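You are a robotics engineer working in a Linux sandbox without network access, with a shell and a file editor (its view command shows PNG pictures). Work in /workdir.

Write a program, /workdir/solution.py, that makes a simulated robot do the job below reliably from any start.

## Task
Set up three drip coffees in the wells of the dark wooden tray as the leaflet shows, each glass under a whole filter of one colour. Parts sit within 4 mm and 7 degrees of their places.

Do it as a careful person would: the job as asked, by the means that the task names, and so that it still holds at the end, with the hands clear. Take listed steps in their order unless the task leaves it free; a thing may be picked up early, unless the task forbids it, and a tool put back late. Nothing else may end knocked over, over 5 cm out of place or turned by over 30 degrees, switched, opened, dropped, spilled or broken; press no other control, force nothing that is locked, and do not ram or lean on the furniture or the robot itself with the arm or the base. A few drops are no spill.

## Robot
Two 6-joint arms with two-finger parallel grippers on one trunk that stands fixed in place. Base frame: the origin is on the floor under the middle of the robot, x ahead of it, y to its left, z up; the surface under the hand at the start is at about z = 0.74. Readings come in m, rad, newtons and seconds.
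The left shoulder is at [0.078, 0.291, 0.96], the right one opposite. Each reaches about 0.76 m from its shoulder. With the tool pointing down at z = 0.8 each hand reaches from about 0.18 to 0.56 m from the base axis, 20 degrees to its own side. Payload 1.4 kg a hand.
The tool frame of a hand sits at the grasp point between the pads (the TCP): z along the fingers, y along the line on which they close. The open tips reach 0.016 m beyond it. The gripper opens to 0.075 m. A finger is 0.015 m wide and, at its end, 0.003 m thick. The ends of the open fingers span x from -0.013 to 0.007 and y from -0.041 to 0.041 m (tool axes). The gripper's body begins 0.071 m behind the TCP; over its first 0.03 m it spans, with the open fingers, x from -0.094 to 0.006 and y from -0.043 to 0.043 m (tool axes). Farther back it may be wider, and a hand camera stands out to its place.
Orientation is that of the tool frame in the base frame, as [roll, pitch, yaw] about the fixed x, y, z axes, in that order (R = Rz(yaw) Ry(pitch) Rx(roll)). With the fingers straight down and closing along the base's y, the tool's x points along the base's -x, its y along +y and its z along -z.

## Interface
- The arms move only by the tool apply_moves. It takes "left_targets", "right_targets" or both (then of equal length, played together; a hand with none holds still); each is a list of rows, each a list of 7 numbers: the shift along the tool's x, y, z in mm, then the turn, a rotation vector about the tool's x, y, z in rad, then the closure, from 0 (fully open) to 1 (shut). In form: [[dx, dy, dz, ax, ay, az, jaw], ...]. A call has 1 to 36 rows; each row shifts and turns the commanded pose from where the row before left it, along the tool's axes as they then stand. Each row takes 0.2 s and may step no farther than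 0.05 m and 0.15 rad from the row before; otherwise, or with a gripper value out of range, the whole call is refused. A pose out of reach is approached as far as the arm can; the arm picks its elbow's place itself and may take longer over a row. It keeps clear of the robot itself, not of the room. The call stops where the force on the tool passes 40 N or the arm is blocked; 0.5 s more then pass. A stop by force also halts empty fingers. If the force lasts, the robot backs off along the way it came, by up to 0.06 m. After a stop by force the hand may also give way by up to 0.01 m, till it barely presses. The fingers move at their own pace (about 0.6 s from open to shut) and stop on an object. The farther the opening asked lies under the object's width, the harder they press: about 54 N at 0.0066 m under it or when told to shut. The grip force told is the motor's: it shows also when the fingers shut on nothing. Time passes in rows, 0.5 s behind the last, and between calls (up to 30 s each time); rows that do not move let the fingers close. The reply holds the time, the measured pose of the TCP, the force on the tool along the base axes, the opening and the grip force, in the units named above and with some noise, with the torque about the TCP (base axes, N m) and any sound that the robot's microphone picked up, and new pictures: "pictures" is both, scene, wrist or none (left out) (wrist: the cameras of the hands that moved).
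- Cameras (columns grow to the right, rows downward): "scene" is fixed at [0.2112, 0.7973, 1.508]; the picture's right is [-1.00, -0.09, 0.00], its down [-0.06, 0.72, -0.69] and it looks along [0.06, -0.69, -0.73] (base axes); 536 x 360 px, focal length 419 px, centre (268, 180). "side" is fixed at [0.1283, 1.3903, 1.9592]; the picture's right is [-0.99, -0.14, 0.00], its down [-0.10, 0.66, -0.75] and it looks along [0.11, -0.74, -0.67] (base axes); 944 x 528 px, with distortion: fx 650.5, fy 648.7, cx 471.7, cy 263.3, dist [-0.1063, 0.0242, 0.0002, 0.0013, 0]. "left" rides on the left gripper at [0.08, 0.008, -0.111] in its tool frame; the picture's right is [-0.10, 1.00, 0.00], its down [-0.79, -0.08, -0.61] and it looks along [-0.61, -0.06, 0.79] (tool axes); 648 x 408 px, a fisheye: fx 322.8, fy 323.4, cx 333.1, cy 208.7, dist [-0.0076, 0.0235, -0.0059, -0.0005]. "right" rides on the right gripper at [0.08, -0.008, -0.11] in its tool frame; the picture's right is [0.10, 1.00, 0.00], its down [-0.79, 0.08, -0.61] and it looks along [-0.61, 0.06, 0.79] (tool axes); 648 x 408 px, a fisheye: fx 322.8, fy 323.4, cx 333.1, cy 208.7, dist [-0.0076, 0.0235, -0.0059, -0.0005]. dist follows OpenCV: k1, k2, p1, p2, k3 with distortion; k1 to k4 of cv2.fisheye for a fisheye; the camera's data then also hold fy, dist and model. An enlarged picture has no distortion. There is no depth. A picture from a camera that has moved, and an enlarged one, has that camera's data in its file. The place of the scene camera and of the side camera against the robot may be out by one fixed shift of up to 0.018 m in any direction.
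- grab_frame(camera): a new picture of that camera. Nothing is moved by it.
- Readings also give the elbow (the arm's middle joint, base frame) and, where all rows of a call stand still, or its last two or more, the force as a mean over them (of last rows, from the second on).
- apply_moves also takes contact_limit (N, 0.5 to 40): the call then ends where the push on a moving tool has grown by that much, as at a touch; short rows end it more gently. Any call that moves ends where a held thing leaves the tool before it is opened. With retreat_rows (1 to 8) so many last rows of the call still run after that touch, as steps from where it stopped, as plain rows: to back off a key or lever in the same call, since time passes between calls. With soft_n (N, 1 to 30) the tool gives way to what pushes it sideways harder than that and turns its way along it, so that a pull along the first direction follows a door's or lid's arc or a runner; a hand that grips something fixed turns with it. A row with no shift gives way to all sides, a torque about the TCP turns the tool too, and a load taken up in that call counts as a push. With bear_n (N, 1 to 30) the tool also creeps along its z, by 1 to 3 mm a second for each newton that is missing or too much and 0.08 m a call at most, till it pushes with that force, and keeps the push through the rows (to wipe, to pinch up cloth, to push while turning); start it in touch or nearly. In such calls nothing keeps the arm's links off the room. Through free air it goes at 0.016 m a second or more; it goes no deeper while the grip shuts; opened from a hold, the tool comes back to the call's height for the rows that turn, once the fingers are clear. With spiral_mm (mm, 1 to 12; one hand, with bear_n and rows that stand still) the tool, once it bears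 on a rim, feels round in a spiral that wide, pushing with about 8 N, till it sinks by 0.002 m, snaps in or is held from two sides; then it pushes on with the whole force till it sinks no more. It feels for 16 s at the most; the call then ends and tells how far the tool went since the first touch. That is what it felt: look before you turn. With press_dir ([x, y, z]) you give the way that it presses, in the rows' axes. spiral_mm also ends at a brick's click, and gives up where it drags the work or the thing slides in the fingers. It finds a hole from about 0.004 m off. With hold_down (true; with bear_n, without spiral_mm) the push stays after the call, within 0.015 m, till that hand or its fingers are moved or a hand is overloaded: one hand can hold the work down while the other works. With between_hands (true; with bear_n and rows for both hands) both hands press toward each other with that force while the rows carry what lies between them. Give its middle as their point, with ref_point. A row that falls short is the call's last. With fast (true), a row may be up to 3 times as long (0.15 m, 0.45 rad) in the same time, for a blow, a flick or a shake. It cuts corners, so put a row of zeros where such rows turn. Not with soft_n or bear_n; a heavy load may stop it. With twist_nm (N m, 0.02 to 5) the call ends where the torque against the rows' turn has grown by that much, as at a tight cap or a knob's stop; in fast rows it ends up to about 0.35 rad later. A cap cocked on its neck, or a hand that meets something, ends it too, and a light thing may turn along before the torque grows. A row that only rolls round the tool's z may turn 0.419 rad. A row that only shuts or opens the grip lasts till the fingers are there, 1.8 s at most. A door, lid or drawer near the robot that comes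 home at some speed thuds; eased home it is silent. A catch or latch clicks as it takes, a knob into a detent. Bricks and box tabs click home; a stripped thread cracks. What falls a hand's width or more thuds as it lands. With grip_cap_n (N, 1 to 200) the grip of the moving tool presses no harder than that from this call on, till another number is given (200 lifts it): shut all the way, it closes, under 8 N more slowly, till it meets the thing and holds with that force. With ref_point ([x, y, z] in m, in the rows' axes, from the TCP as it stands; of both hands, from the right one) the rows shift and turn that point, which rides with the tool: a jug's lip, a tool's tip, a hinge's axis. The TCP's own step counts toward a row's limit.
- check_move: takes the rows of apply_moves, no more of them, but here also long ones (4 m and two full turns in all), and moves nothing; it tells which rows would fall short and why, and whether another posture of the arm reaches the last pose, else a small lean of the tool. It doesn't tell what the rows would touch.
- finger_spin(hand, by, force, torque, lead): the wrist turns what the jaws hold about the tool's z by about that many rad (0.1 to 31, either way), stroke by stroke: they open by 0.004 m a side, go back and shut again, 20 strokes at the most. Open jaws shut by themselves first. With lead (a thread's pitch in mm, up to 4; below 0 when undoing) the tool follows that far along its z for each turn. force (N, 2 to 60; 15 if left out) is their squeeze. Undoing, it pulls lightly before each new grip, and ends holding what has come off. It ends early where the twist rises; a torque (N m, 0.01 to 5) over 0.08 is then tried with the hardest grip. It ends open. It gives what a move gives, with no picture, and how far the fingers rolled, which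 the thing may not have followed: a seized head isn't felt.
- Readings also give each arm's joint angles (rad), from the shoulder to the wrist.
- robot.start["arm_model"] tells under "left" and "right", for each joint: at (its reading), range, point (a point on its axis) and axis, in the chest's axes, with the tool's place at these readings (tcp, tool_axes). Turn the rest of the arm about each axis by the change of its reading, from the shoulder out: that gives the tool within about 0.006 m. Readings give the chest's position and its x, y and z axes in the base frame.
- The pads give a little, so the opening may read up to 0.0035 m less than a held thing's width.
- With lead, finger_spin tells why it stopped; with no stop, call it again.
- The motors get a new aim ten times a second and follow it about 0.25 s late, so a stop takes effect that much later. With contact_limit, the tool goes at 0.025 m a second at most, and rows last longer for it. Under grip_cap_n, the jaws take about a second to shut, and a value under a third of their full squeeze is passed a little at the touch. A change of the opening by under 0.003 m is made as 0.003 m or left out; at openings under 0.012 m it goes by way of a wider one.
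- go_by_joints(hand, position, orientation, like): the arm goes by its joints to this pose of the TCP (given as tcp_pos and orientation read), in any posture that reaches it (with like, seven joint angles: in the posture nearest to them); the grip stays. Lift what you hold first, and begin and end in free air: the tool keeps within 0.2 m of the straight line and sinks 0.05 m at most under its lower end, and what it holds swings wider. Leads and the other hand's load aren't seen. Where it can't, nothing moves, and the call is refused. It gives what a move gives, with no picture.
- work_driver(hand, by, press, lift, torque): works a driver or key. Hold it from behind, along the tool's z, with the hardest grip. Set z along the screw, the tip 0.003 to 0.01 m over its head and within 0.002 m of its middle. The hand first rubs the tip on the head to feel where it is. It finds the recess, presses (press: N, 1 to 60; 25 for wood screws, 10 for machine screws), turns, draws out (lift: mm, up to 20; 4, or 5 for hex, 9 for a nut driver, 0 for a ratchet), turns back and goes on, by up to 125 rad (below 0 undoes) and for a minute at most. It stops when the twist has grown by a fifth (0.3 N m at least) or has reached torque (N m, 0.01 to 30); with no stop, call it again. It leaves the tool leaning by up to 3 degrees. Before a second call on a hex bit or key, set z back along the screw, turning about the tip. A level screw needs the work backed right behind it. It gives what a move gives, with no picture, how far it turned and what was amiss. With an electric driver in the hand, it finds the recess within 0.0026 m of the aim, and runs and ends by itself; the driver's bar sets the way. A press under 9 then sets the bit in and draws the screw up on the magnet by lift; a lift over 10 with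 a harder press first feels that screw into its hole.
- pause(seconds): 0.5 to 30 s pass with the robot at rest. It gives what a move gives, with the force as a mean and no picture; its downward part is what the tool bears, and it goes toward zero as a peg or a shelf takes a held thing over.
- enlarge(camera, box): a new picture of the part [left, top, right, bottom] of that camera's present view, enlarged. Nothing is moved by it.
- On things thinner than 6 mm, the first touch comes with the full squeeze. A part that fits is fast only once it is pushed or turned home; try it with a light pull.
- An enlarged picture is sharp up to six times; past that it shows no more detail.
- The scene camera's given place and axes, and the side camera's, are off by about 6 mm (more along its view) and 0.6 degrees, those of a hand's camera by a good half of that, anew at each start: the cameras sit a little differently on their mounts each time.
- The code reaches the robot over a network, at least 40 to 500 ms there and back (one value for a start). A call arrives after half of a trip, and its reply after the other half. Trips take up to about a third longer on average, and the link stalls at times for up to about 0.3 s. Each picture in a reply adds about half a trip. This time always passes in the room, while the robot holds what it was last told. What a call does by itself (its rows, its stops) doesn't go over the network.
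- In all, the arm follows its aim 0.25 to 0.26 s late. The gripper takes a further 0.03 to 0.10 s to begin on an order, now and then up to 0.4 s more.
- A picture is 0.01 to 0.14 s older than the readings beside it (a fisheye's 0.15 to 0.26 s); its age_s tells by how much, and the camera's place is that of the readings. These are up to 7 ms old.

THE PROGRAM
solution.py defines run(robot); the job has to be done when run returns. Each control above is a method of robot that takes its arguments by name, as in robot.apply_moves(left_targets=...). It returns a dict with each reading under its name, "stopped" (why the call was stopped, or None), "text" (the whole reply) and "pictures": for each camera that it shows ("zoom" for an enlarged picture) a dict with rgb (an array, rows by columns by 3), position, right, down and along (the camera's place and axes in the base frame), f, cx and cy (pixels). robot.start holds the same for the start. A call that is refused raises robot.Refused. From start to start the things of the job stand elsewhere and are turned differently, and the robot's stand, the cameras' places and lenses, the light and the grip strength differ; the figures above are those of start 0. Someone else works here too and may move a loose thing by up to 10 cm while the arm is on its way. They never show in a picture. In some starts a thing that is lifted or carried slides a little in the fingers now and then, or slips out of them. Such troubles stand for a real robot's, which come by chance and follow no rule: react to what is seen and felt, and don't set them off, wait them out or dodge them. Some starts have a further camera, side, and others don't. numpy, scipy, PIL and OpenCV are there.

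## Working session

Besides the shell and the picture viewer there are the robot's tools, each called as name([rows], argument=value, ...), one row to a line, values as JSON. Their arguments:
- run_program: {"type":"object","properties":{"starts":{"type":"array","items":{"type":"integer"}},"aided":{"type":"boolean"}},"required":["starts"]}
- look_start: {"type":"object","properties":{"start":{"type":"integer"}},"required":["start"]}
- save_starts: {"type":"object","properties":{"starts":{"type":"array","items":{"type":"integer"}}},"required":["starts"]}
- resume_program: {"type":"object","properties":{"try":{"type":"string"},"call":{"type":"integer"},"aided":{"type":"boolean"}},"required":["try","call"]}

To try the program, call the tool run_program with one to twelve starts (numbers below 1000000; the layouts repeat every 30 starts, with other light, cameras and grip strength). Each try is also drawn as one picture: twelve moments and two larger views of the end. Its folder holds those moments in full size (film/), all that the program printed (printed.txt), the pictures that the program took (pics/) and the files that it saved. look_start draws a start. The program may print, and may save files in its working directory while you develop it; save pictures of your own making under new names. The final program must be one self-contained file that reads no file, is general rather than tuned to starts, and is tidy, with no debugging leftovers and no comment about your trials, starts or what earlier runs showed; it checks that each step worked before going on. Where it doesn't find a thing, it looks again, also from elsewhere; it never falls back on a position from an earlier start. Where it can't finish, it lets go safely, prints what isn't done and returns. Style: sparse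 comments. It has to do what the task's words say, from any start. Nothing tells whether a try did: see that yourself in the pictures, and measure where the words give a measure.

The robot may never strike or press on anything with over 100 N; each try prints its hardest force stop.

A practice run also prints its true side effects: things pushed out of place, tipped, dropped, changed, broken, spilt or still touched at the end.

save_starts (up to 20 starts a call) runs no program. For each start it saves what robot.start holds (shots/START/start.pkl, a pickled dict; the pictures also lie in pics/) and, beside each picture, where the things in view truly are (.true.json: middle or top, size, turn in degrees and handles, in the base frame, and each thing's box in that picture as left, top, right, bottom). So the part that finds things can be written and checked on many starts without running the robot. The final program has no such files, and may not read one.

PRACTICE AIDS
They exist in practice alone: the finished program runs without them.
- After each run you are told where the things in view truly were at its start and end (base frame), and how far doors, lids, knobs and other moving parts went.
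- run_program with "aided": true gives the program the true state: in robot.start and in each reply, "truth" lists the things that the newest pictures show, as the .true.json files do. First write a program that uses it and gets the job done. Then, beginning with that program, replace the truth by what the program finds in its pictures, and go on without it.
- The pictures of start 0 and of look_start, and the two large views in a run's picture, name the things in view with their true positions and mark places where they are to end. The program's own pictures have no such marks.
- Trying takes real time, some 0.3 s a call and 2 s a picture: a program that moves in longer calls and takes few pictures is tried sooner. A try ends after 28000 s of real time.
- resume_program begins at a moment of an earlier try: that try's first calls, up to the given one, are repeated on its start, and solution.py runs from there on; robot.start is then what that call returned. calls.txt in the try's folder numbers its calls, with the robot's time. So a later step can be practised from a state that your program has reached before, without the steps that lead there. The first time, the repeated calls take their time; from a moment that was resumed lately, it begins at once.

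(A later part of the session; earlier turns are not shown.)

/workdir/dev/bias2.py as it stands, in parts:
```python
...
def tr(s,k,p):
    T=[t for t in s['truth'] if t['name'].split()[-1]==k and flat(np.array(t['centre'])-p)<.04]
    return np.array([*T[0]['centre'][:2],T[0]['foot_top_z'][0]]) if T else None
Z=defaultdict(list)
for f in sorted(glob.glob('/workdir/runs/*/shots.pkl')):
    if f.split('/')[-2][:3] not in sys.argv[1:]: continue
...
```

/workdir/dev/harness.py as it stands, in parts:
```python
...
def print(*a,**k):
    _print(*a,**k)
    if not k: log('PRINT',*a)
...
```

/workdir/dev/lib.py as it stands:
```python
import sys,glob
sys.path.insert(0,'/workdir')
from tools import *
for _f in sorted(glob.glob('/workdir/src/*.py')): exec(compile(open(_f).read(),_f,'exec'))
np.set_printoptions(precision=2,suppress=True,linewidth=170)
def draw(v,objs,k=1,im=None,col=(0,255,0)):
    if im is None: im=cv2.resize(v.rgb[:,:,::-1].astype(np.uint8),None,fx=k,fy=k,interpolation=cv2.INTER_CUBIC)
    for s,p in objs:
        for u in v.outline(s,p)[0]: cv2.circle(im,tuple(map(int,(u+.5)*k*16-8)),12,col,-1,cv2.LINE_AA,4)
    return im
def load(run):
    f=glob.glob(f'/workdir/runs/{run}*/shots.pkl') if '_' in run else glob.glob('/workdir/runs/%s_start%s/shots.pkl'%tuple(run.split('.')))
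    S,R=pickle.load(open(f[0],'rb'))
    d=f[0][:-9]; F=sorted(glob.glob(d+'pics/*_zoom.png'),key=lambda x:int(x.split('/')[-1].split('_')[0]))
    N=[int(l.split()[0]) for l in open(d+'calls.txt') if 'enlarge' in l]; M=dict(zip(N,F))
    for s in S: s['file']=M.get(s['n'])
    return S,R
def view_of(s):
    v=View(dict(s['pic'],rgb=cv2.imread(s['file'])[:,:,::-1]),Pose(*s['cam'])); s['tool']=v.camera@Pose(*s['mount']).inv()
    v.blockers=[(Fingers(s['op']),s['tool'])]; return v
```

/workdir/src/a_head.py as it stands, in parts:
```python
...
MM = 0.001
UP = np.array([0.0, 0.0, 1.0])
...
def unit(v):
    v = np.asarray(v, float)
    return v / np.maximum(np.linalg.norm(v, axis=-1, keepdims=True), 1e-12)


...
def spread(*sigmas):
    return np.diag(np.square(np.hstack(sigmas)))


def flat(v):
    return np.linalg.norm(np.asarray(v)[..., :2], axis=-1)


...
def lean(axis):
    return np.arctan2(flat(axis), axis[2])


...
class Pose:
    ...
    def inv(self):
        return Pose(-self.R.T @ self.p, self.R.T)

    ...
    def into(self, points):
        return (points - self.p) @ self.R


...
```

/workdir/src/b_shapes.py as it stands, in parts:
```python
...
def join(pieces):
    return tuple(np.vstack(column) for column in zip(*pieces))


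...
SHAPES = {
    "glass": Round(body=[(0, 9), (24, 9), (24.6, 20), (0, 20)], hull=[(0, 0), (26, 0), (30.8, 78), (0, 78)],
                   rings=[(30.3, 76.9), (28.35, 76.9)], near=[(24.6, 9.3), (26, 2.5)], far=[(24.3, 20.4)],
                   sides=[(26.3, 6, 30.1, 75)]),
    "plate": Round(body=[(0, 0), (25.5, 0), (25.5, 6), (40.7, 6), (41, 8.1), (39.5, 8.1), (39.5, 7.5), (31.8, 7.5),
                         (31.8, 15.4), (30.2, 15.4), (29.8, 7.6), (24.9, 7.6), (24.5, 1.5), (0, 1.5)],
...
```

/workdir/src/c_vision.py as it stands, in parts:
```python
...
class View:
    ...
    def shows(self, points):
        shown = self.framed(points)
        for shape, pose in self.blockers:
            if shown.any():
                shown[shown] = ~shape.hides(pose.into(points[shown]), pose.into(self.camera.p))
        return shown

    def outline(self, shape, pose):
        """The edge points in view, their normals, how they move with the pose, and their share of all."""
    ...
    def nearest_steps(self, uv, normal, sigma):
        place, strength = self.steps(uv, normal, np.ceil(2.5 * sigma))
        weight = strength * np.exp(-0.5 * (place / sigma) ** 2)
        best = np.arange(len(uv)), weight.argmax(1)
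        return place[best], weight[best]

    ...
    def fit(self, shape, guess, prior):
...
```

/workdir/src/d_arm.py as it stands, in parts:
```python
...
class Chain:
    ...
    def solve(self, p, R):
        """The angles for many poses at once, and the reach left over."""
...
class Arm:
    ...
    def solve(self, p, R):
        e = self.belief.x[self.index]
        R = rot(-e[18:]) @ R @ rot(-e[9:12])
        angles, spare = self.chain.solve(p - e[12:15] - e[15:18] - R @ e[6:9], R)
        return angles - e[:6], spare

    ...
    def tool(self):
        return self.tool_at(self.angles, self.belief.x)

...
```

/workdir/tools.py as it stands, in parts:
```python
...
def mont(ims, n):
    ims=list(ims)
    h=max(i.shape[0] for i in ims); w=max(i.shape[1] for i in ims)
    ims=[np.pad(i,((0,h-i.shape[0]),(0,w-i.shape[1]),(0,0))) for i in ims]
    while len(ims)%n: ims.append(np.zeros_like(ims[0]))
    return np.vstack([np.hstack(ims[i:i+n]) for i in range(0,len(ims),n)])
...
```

View /workdir/v/show.png

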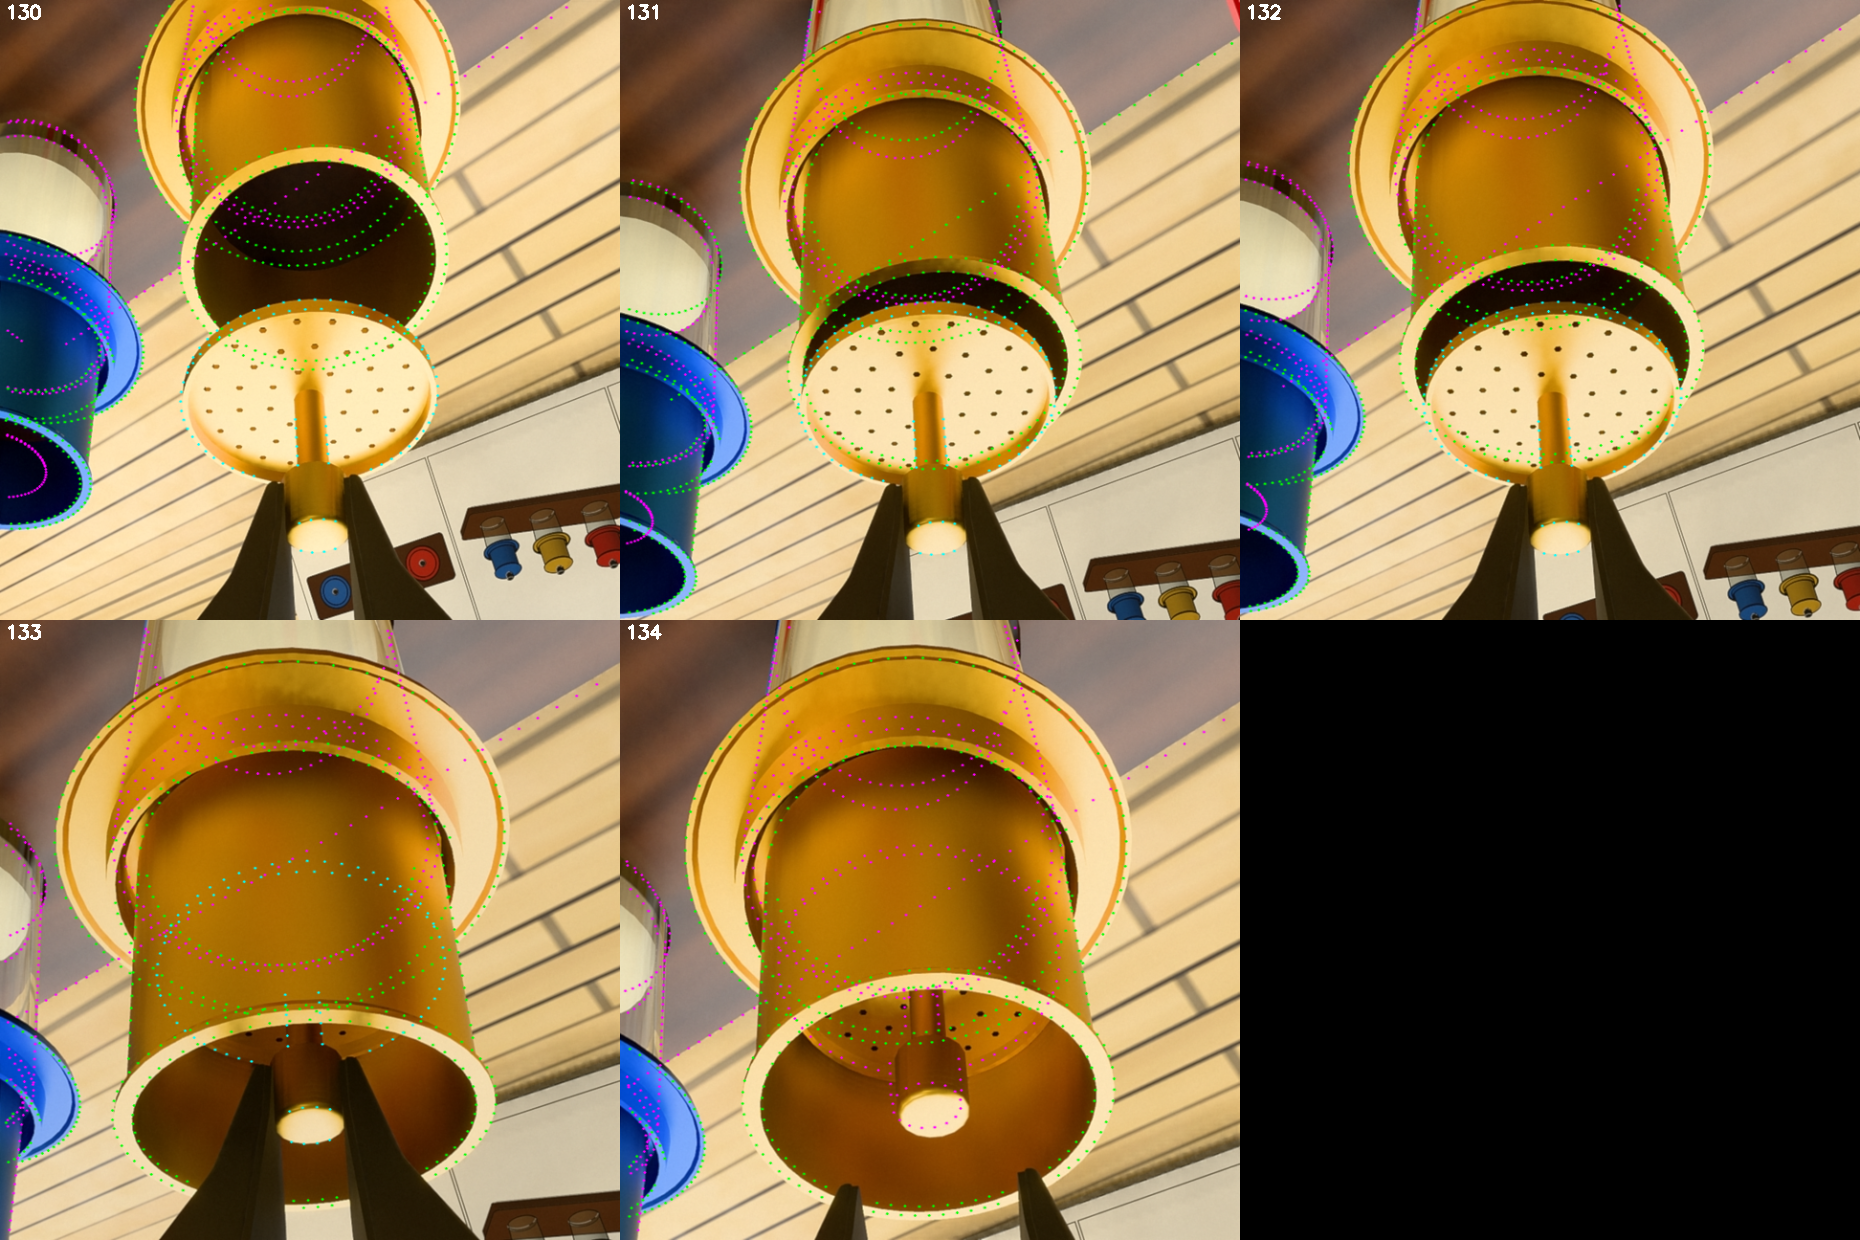

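```bash
cd /workdir && cat > dev/bias3.py <<'E'
from lib import *
np.set_printoptions(precision=0,floatmode='fixed',sign=' ')
def tr(s,k,p):
    T=[t for t in s['truth'] if t['name'].split()[-1]==k and flat(np.array(t['centre'])-p)<.04]
    return (np.array([*T[0]['centre'][:2],T[0]['foot_top_z'][0]]),T[0]['tilt']) if T else None
for f in sorted(glob.glob('/workdir/runs/*/shots.pkl')):
    if f.split('/')[-2][:3] not in sys.argv[2:]: continue
    S,_=pickle.load(open(f,'rb'))
    for i,(s,n) in enumerate(zip(S,S[1:])):
        if s['load'] and not n['load'] and s['load'][0]==sys.argv[1]:
            k=s['load'][0]; tool=Pose(*s['cam'])@Pose(*s['mount']).inv(); held=tool@Pose(*s['load'][2:])
            if held.p[2]<.8: continue
            out=unit(np.cross(tool.R[:,1],UP)); F=np.array([out,np.cross(UP,out),UP])*1e3; L=[]
            for u in (S[i-1],s,n):
                h,c,p=[tr(u,q,held.p) for q in(k,'chamber','plate')]
                if h and c and p: L.append('ch%s t%d h%s t%d'%((F@(c[0]-p[0]))[:2],c[1],F@(h[0]-c[0]),h[1]))
            print(f.split('/')[-2][4:].replace('start',''),i,'%.1f'%lean(-tool.R[:,2]),' | '.join(L).replace('.',''))
E
python3 dev/bias3.py press 020
```

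```text
101 106 0.3 ch[ 1  1] t0 h[-1  0 62] t0 | ch[ 1 -0] t0 h[  0   0  22] t0 | ch[ 1 -0] t0 h[  0   0  22] t0
101 114 0.4 ch[ 1  0] t0 h[  0   0  61] t0 | ch[ 1  0] t0 h[  1   0  22] t0 | ch[ 1  0] t0 h[  0   0  22] t0
101 122 0.5 ch[ 0  0] t0 h[  0   0  62] t0 | ch[ 0  0] t0 h[  0   0  22] t1 | ch[ 0  0] t0 h[ 1 -0 22] t0
102 106 0.3 ch[-1  2] t0 h[ 0 -1 61] t0 | ch[ 1  1] t0 h[  0   0  22] t0 | ch[ 1  1] t0 h[  0   0  22] t0
102 114 0.4 ch[ 0  0] t0 h[-1  1 61] t0 | ch[-1  1] t0 h[-1  1 22] t0 | ch[-1  1] t0 h[-1  1 22] t0
102 122 0.5 ch[-1 -2] t0 h[  2   1  60] t1 | ch[ 1 -1] t0 h[ 1 -0 22] t0 | ch[-0 -1] t0 h[ 1 -0 22] t0
103 157 0.3 ch[ 0  0] t0 h[-1  1 62] t0 | ch[ 0  0] t0 h[  1   1  22] t0 | ch[-1  1] t0 h[  1   1  22] t0
103 165 0.4 ch[-0 -1] t0 h[-1 -2 60] t0 | ch[ 1  0] t0 h[  0   0  22] t1 | ch[ 1  0] t0 h[ 1 -0 22] t0
105 132 0.3 ch[ 1  1] t0 h[-0 -1 62] t1 | ch[ 2  0] t0 h[  0   0  22] t0 | ch[ 1  1] t0 h[ 1 -0 22] t0
105 148 0.4 ch[ 1  0] t0 h[  1   0  61] t1 | ch[ 1  0] t0 h[ 1 -1 22] t0 | ch[ 1  0] t0 h[ 1 -1 22] t0
105 156 0.5 ch[ 1 -0] t0 h[-1  1 62] t0 | ch[ 0  0] t0 h[ 1 -0 22] t0 | ch[ 0  0] t0 h[ 1 -0 22] t0
106 175 0.3 ch[-1  2] t0 h[ 0 -1 61] t0 | ch[-0  1] t0 h[  1   1  22] t0 | ch[-1  2] t0 h[  1   0  22] t0
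106 183 0.4 ch[-1  1] t0 h[-2 -1 59] t1 | ch[-1 -1] t0 h[  0   0  22] t1 | ch[-1 -1] t0 h[  0   0  22] t0
109 150 0.3 ch[-1  1] t0 h[-2 -1 61] t0 | ch[-1  1] t0 h[ 1 -1 21] t2 | ch[-1  1] t0 h[ 1 -0 22] t0
110 125 0.3 ch[-1 -0] t0 h[  1   0  62] t0 | ch[-2  0] t0 h[ 1 -1 22] t1 | ch[-2  0] t0 h[ 1 -1 22] t0
110 133 0.4 ch[ 0  1] t0 h[ 2 -1 59] t2 | ch[ 1  1] t0 h[  2   1  22] t0 | ch[ 1  1] t0 h[  2   1  22] t0
110 145 0.6 ch[-1  0] t0 h[-0 -1 57] t0 | ch[-1 -1] t0 h[-1  1 22] t0 | ch[ 0  0] t0 h[-1  0 22] t0
111 110 0.3 ch[-0  1] t0 h[-0 -1 60] t0 | ch[ 1  2] t0 h[  0   0  22] t2 | ch[ 1  2] t0 h[  0   0  22] t0
111 118 0.3 ch[ 0  1] t0 h[  0   0  62] t0 | ch[ 0  1] t0 h[-0 -1 22] t0 | ch[ 0  1] t0 h[-0 -1 22] t0
111 134 0.4 ch[ 1  2] t0 h[  1   0  60] t1 | ch[ 1  2] t1 h[  1   0  21] t1 | ch[ 0  0] t0 h[  1   0  22] t0
112 127 0.4 ch[ 0  0] t0 h[ 1 -0 59] t1 | ch[ 2  1] t0 h[ 1 -1 22] t1 | ch[ 2  0] t0 h[  0   0  22] t0
112 135 0.3 ch[-1  1] t0 h[ 0 -1 61] t1 | ch[-0  1] t0 h[  0   0  22] t2 | ch[-0  1] t0 h[  1   0  22] t0
113 128 0.4 ch[ 1  1] t0 h[  0   0  62] t0 | ch[ 2  1] t0 h[-0  1 21] t2 | ch[ 2  1] t0 h[-0  1 22] t0
113 136 0.5 ch[ 0  0] t0 h[  1   2  60] t1 | ch[ 0  1] t0 h[ 1 -0 22] t0 | ch[-2 -1] t0 h[-1 -0 22] t0
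113 151 0.7 ch[-1  0] t0 h[  0   0  58] t0 | ch[-1  0] t0 h[-1 -1 22] t0 | ch[-1  0] t0 h[-1 -1 22] t0
98 106 0.3 ch[ 1  1] t0 h[-1 -1 62] t1 | ch[ 1  1] t0 h[-1 -0 22] t1 | ch[ 1  1] t0 h[-1 -0 22] t0
98 114 0.4 ch[ 1  1] t0 h[ 1 -0 58] t1 | ch[ 2 -1] t0 h[ 1 -0 22] t1 | ch[ 2 -1] t0 h[  1   1  22] t0
98 122 0.4 ch[ 1  1] t0 h[-1 -0 60] t0 | ch[ 1  1] t0 h[-0  1 22] t0 | ch[ 1  1] t0 h[-0  1 22] t0
99 118 0.3 ch[ 0  0] t0 h[  0   1  61] t1 | ch[-1 -0] t0 h[ 1 -0 22] t1 | ch[-1 -0] t0 h[ 1 -0 22] t0
99 126 0.4 ch[ 1  0] t0 h[  1   0  61] t1 | ch[ 1  0] t0 h[ 0 -1 22] t1 | ch[ 1  0] t0 h[ 0 -1 22] t0
99 134 0.5 ch[ 1  1] t0 h[  1   1  59] t1 | ch[ 1  1] t0 h[ 1 -0 22] t1 | ch[ 1  2] t0 h[ 1 -2 22] t0
```

```bash
cd /workdir && cat > dev/prof.py <<'E'
from lib import *
kind=sys.argv[1]; sh=SHAPES[kind]; ims=[]; rng=np.random.default_rng(0)
C=[]
for f in sorted(glob.glob('/workdir/runs/02[0]*/shots.pkl')):
    S,_=load(f.split('/')[-2].replace('_start','.'))
    for s in S:
        if s['pic']['f']>750 and s['load'] and s['load'][0]==kind: C.append(s)
for i in rng.choice(len(C),6,replace=False):
    s=C[i]; v=view_of(s); pose=s['tool']@Pose(*s['load'][2:]); uv=v.outline(sh,pose)[0]
    x0,y0=np.maximum(uv.min(0).astype(int)-15,0); x1,y1=uv.max(0).astype(int)+15; k=620/(x1-x0)
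    im=cv2.resize(cv2.imread(s['file'])[y0:y1,x0:x1],None,fx=k,fy=k,interpolation=cv2.INTER_CUBIC)
    for u in uv: cv2.circle(im,tuple(map(int,(u-[x0,y0]+.5)*k*16-8)),18,(0,255,0),-1,cv2.LINE_AA,4)
    ims.append(im)
cv2.imwrite('v/show.png',mont(ims,3))
E
python3 dev/prof.py chamber
```

```text
(no output)
```

View /workdir/v/show.png

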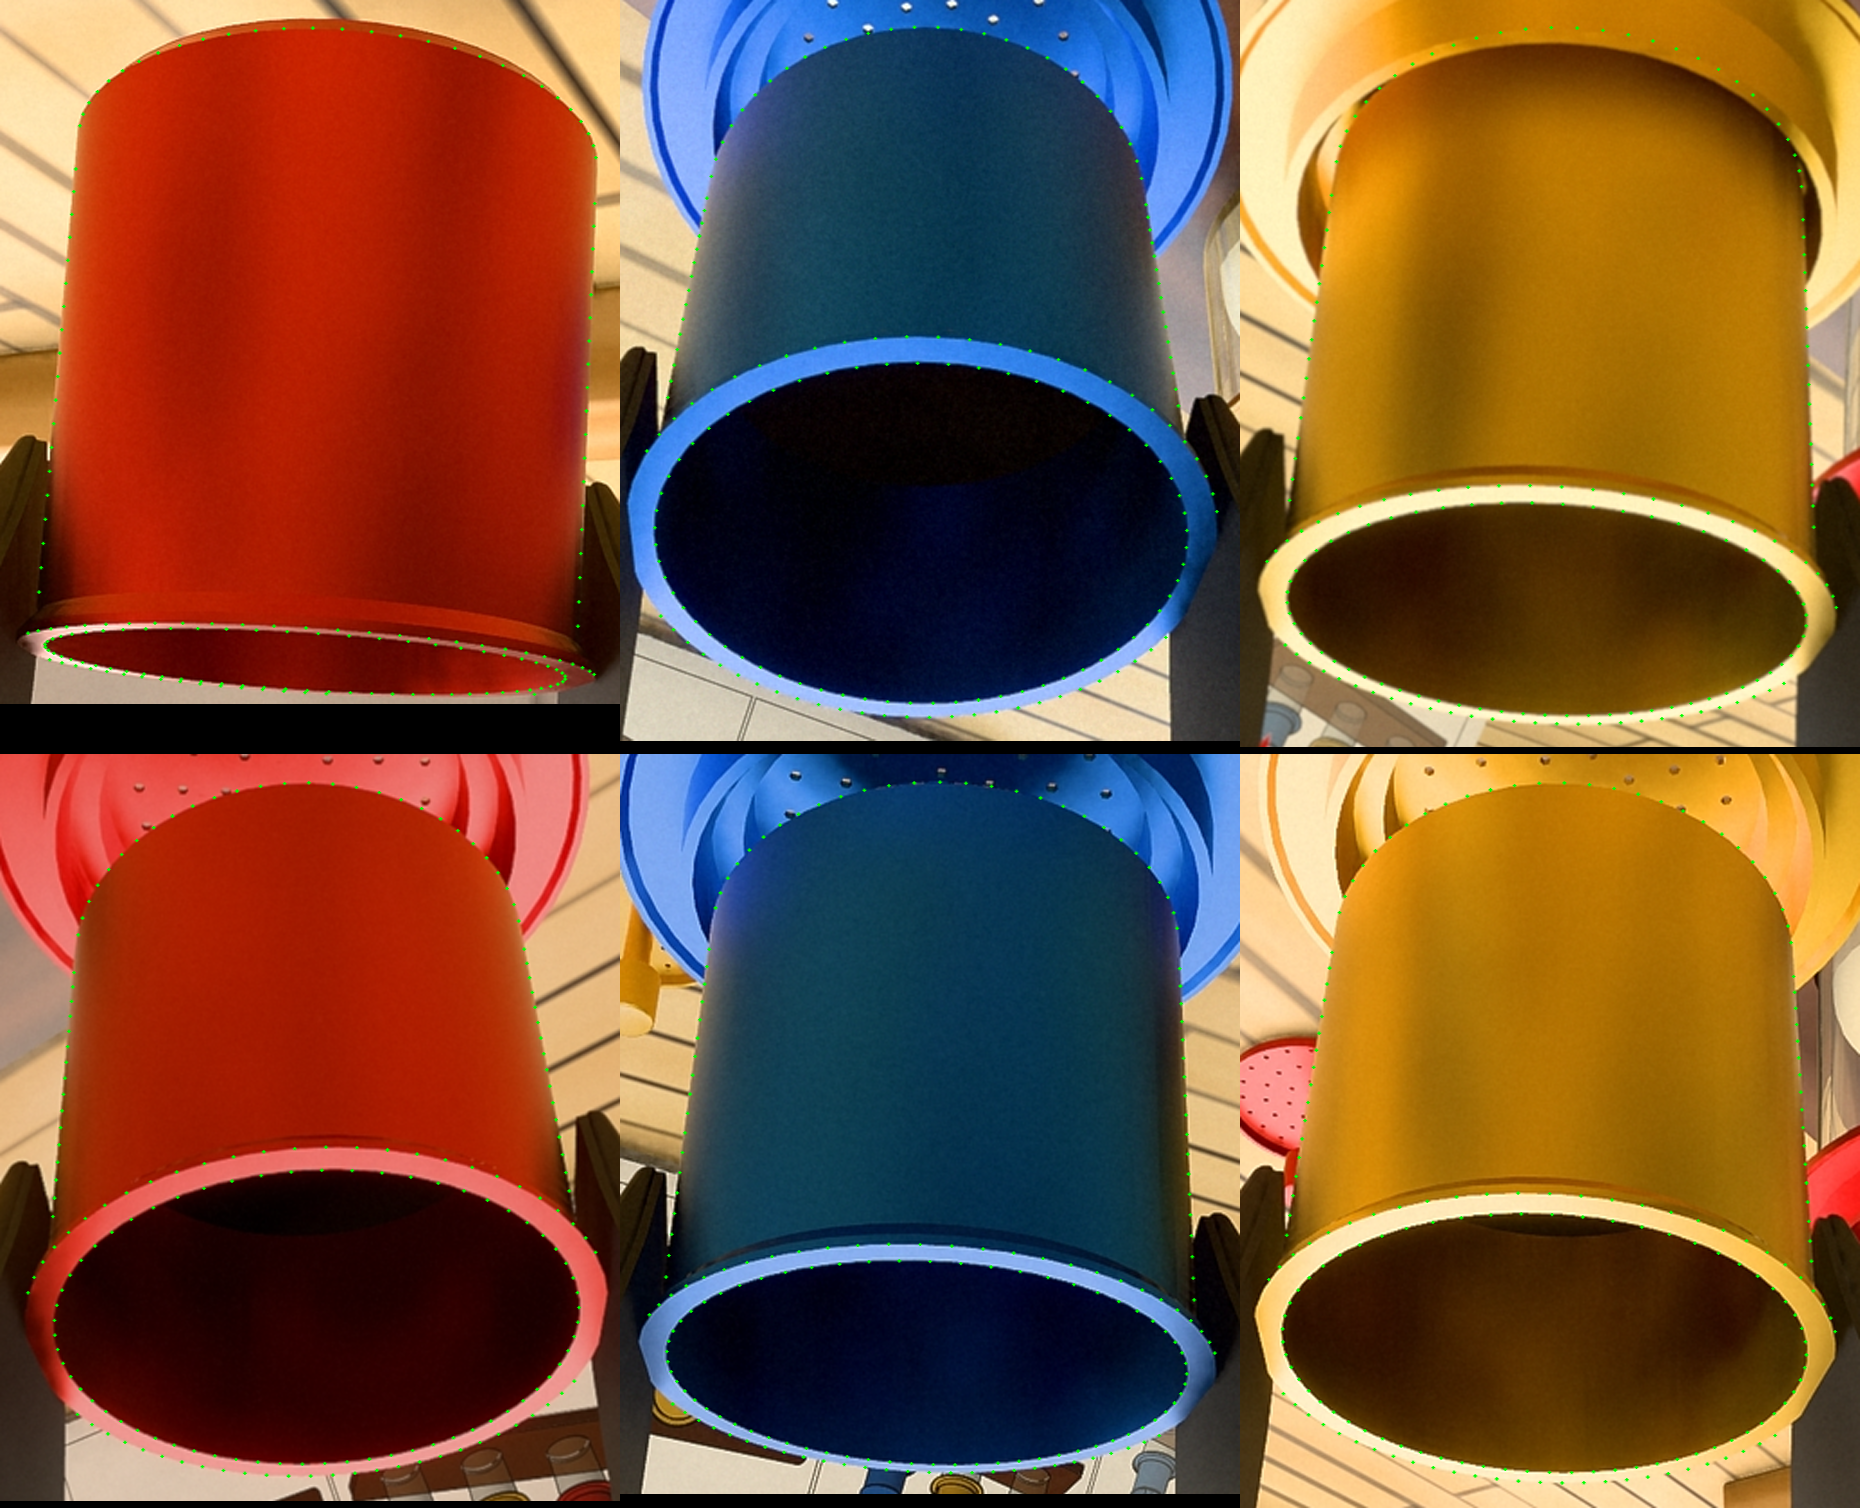

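```bash
cd /workdir && python3 dev/prof.py plate && cp v/show.png v/a.png && python3 dev/prof.py press && python3 -c "
from tools import *
a,b=cv2.imread('v/a.png'),cv2.imread('v/show.png'); cv2.imwrite('v/b.png',b); cv2.imwrite('v/show.png',a)"
```

```text
(no output)
```

View /workdir/v/show.png

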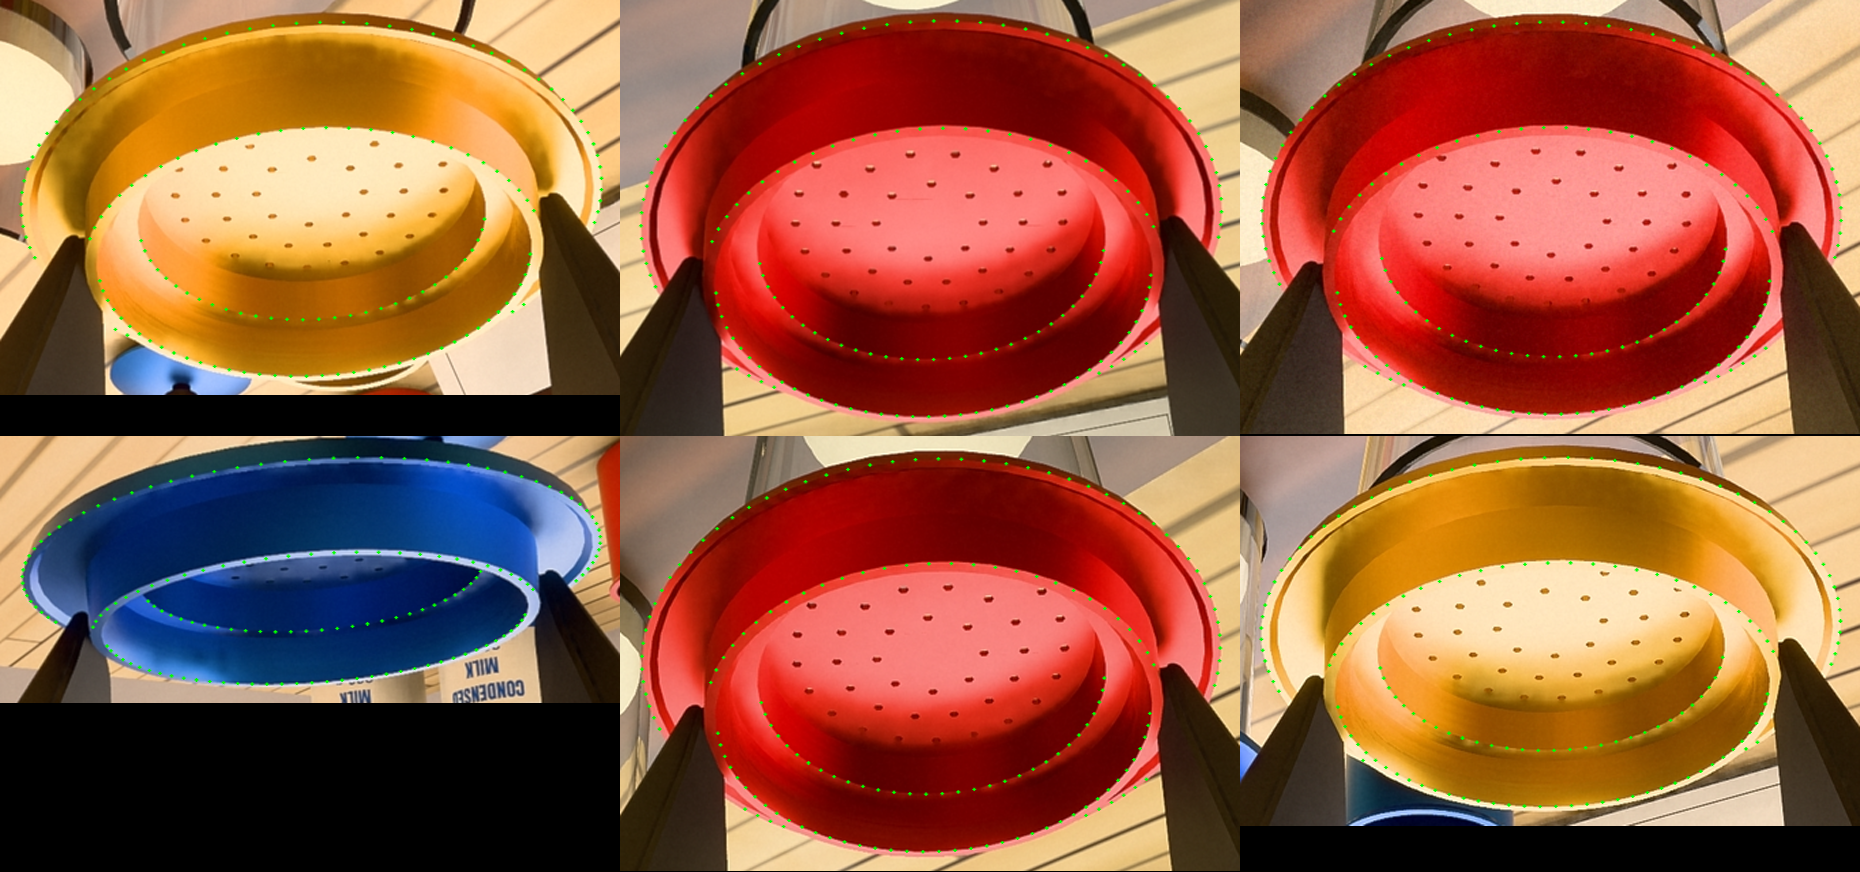

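View /workdir/v/b.png

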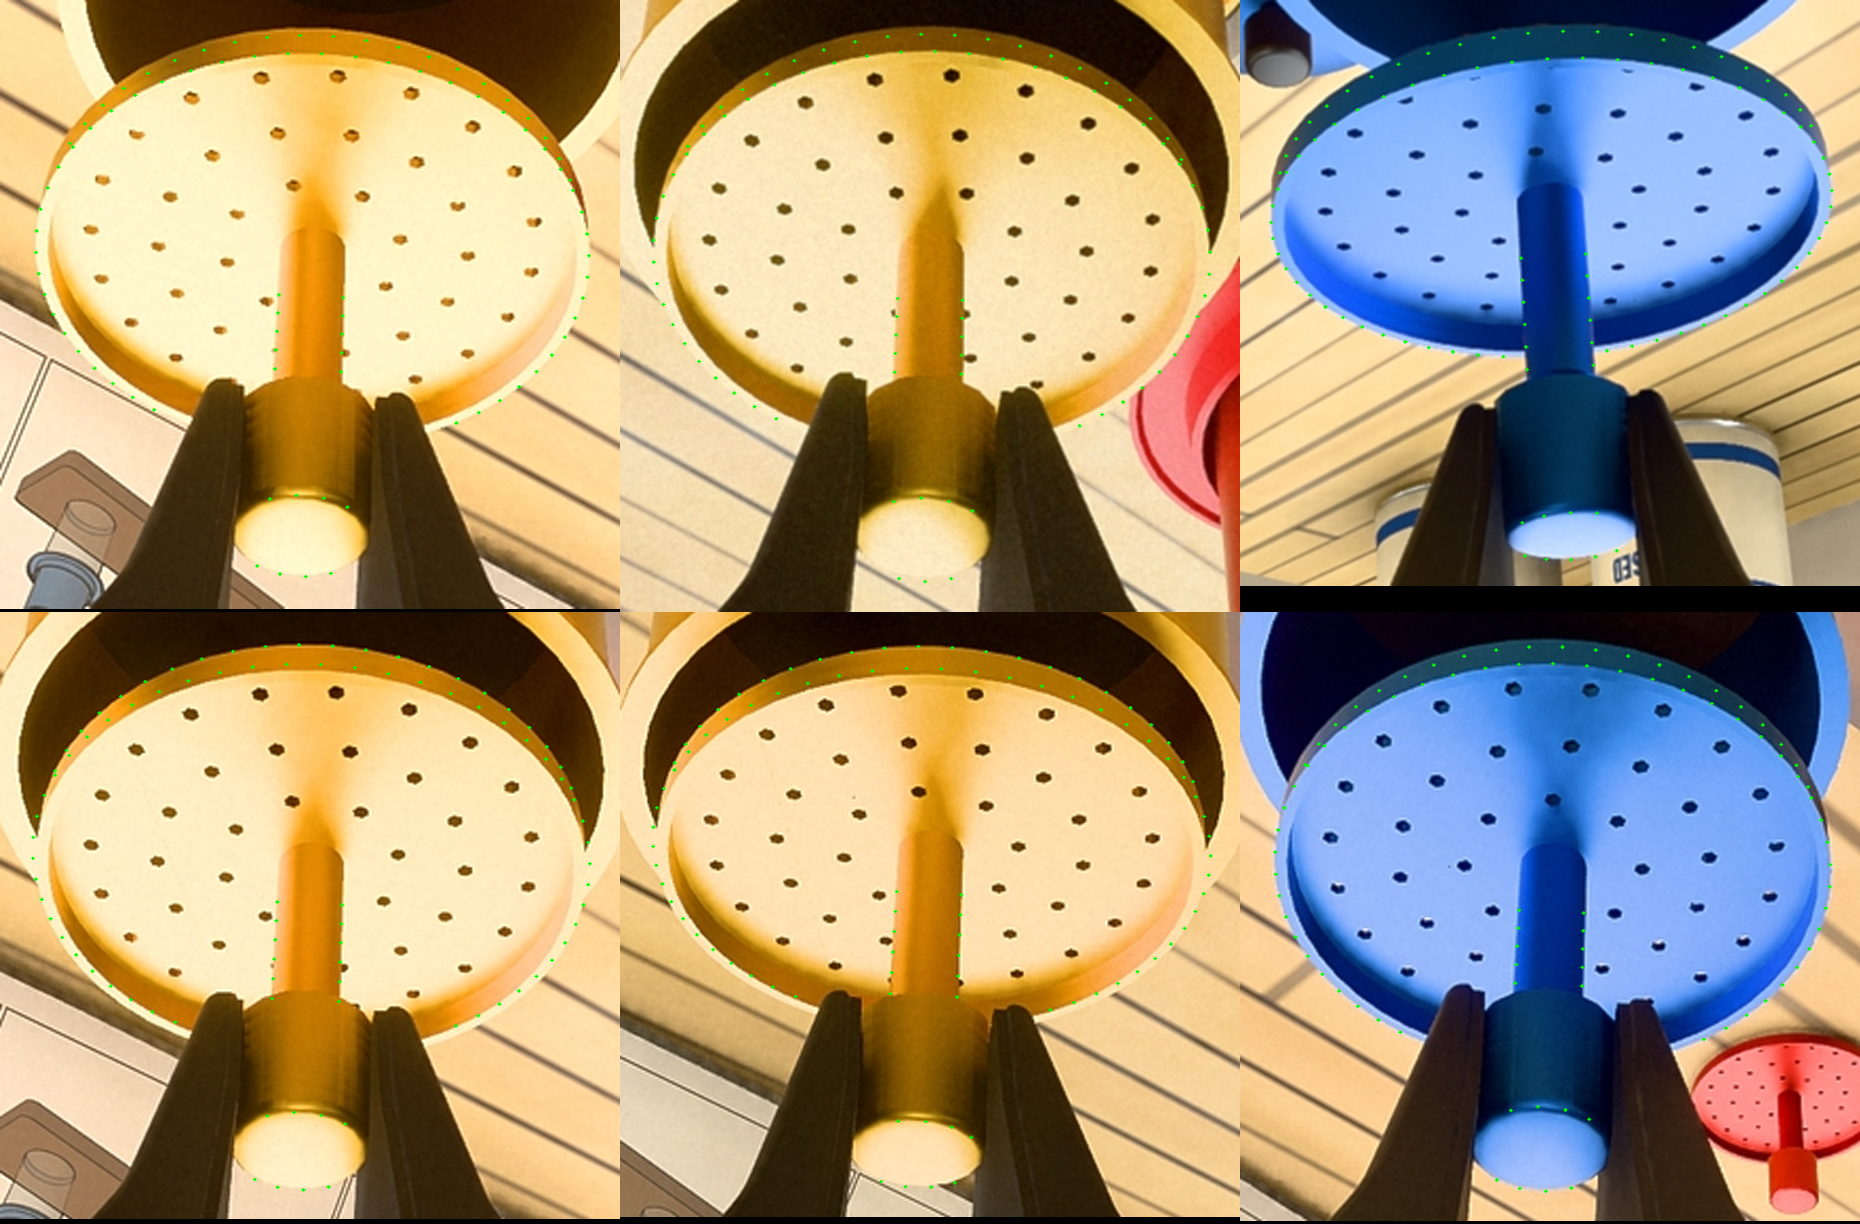

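```bash
cd /workdir && cat > dev/recal.py <<'E'
from lib import *
cv2.setNumThreads(1)
kind=sys.argv[1]; sh=SHAPES[kind]; rng=np.random.default_rng(0)
RINGS={'press':[(24.5,4.0,0),(24.4,0.3,1),(23.2,4.0,-1),(5.55,32.5,0)],
 'plate':[(41,8.1,0),(40.9,6.2,1),(39.6,8.1,-1),(31.85,15.4,1),(30.2,15.45,-1),(24.9,7.65,-1)],
 'lid':[(31.1,7.1,0),(30.85,6.2,0),(6.95,27.4,0),(7.2,16.7,0)],
 'chamber':[(29.5,56,0),(26.5,56,0),(27.5,2,0)]}[kind]
if len(sys.argv)>2: RINGS=eval(sys.argv[2])
sh.rings=np.array(RINGS,float)[:,:2]*MM; sh.halves=[r[2] for r in RINGS]
if kind=='press': sh.body=np.array([(0,0),(24.2,0.3),(24.4,3.9),(23.3,3.9),(23.2,1.5),(2.8,1.5),(2.8,19),(5.7,21),(5.5,32.4),(0,32.4)])*MM
C=[]
for f in sorted(glob.glob('/workdir/runs/0[12][09]*/shots.pkl')):
    S,_=load(f.split('/')[-2].replace('_start','.'))
    for i,s in enumerate(S[:-1]):
        if s['pic']['f']>700 and s['load'] and s['load'][0]==kind and S[i+1]['load']: C.append((s,None))
        elif s['pic']['f']>700 and not s['load']:
            C+=[(s,Pose(p[2],p[3])) for p in s['parts'] if p[0]==kind and p[4] and p[5] is None and flat(p[2]-s['cam'][0])<.17]
V=[]
for i in rng.choice(len(C),min(len(C),120),replace=False):
    s,p=C[i]; v=view_of(s); V.append([v,p or s['tool']@Pose(*s['load'][2:])])
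class One:
    def __init__(s,k): s.k=k
    def edges(s,eye):
        keep=sh.rings,sh.halves,sh.sides
        if s.k<0: sh.rings,sh.halves=sh.rings[:0],[]
        else: sh.rings,sh.halves,sh.sides=sh.rings[s.k:s.k+1],sh.halves[s.k:s.k+1],sh.sides[:0]
        try: return sh.edges(eye)
        finally: sh.rings,sh.halves,sh.sides=keep
n=len(RINGS); r0=sh.rings.copy()
for it in range(5):
    A=np.zeros((2*n,2*n)); b=np.zeros(2*n); Q=[]; W=np.zeros((n,2))
    for e in V:
        v,p=e; f=v.fit(sh,p,spread([.001]*3,[.02]*3))
        if not f: continue
        e[1]=p=f.pose; Q.append(f.quality); J=[];G=[];Wt=[]
        for k in range(-1 if len(sh.sides) else 0,n):
            loc,_=One(k).edges(p.into(v.camera.p))
            if not len(loc): continue
            loc=loc[v.shows(p.out(loc))]
            if len(loc)<2: continue
            uv,nm,mo,_=v.outline(One(k),p); g,w=v.nearest_steps(uv,nm,1.0); D=np.zeros((len(uv),2*n))
            if k>=0: D[:,2*k]=(mo[:,:3]*(unit(loc*[1,1,0])@p.R.T)).sum(1); D[:,2*k+1]=mo[:,:3]@p.R[:,2]; W[k]+=w.sum(),len(w)
            J.append(np.c_[mo,D]); G.append(g); Wt.append(w)
        J,G,Wt=np.vstack(J),np.hstack(G),np.hstack(Wt); H=J.T@(J*Wt[:,None]); h=J.T@(Wt*G); K=H[6:,:6]@np.linalg.pinv(H[:6,:6],1e-10)
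        A+=H[6:,6:]-K@H[:6,6:]; b+=h[6:]-K@h[:6]
    L=np.eye(2*n)*1e8; L[0,0]=L[1,1]=1e15
    sh.rings=sh.rings+np.linalg.solve(A+L,b-L@(sh.rings-r0).ravel()).reshape(n,2)
    print(kind,len(V),'q %.3f p10 %.2f'%(np.mean(Q),np.percentile(Q,10)),(sh.rings*1e3).round(2).tolist(),W[:,0]/W[:,1],flush=True)
E
(python3 dev/recal.py press > v/r1.txt; python3 dev/recal.py lid >> v/r1.txt) & (python3 dev/recal.py plate > v/r2.txt;  python3 dev/recal.py chamber >> v/r2.txt); wait; cat v/r1.txt v/r2.txt
```

```text
press 120 q 0.710 p10 0.64 [[24.5, 4.0], [24.3, 0.49], [23.34, 4.01], [5.56, 32.58]] [0.7  0.64 0.83 0.6 ]
press 120 q 0.809 p10 0.73 [[24.5, 4.0], [24.37, 0.78], [23.37, 3.98], [5.53, 32.64]] [0.82 0.84 0.9  0.57]
press 120 q 0.836 p10 0.76 [[24.5, 4.0], [24.42, 0.88], [23.38, 3.98], [5.5, 32.68]] [0.84 0.92 0.91 0.57]
press 120 q 0.839 p10 0.77 [[24.5, 4.0], [24.42, 0.89], [23.38, 3.98], [5.46, 32.71]] [0.85 0.93 0.91 0.58]
press 120 q 0.841 p10 0.76 [[24.5, 4.0], [24.42, 0.89], [23.38, 3.98], [5.41, 32.75]] [0.85 0.93 0.91 0.6 ]
lid 120 q 0.655 p10 0.56 [[31.1, 7.1], [30.89, 6.51], [6.94, 27.47], [7.26, 16.87]] [0.73 0.6  0.49 0.48]
lid 120 q 0.705 p10 0.62 [[31.1, 7.1], [30.99, 6.92], [6.96, 27.58], [7.32, 17.09]] [0.79 0.7  0.46 0.39]
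lid 120 q 0.783 p10 0.71 [[31.1, 7.1], [31.07, 7.06], [6.98, 27.64], [7.36, 17.29]] [0.85 0.92 0.46 0.41]
lid 120 q 0.802 p10 0.69 [[31.1, 7.1], [31.09, 7.09], [7.0, 27.69], [7.38, 17.44]] [0.85 0.86 0.46 0.5 ]
lid 120 q 0.808 p10 0.70 [[31.1, 7.1], [31.1, 7.09], [7.01, 27.7], [7.39, 17.51]] [0.86 0.86 0.46 0.56]
plate 120 q 0.636 p10 0.56 [[41.0, 8.1], [40.6, 5.89], [39.96, 7.8], [31.99, 15.23], [30.37, 15.13], [25.06, 7.2]] [0.75 0.39 0.4  0.31 0.89 0.78]
plate 120 q 0.831 p10 0.71 [[41.0, 8.1], [40.14, 5.33], [39.6, 8.1], [31.99, 15.09], [30.29, 15.12], [24.96, 7.2]] [0.85 0.71  nan 0.85 0.9  0.78]
plate 120 q 0.836 p10 0.73 [[41.0, 8.1], [40.33, 5.47], [39.89, 8.07], [31.99, 15.08], [30.38, 15.06], [25.08, 7.11]] [0.85 0.91 0.52 0.91 0.9  0.84]
plate 120 q 0.858 p10 0.74 [[41.0, 8.1], [40.14, 5.32], [39.89, 8.1], [31.99, 15.08], [30.27, 15.12], [24.82, 7.26]] [0.86 0.85 0.77 0.91 0.88 0.71]
plate 120 q 0.852 p10 0.74 [[41.0, 8.1], [40.32, 5.46], [39.89, 8.13], [31.99, 15.08], [30.4, 15.05], [25.09, 7.09]] [0.86 0.92 0.77 0.91 0.9  0.77]
chamber 120 q 0.860 p10 0.79 [[29.5, 56.0], [26.56, 55.99], [27.53, 2.18]] [0.81 0.94 0.85]
chamber 120 q 0.874 p10 0.80 [[29.5, 56.0], [26.56, 55.99], [27.55, 2.24]] [0.82 0.96 0.87]
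chamber 120 q 0.875 p10 0.80 [[29.5, 56.0], [26.56, 55.99], [27.56, 2.25]] [0.82 0.96 0.87]
chamber 120 q 0.875 p10 0.81 [[29.5, 56.0], [26.56, 55.99], [27.56, 2.25]] [0.82 0.96 0.87]
chamber 120 q 0.875 p10 0.81 [[29.5, 56.0], [26.56, 55.99], [27.56, 2.25]] [0.82 0.96 0.87]/workdir/dev/recal.py:48: RuntimeWarning: invalid value encountered in divide
  print(kind,len(V),'q %.3f p10 %.2f'%(np.mean(Q),np.percentile(Q,10)),(sh.rings*1e3).round(2).tolist(),W[:,0]/W[:,1],flush=True)
```

```bash
cd /workdir && sed -i 's/620\/(x1-x0)/500\/(x1-x0)/' dev/prof.py && python3 dev/prof.py lid
```

```text
(no output)
```

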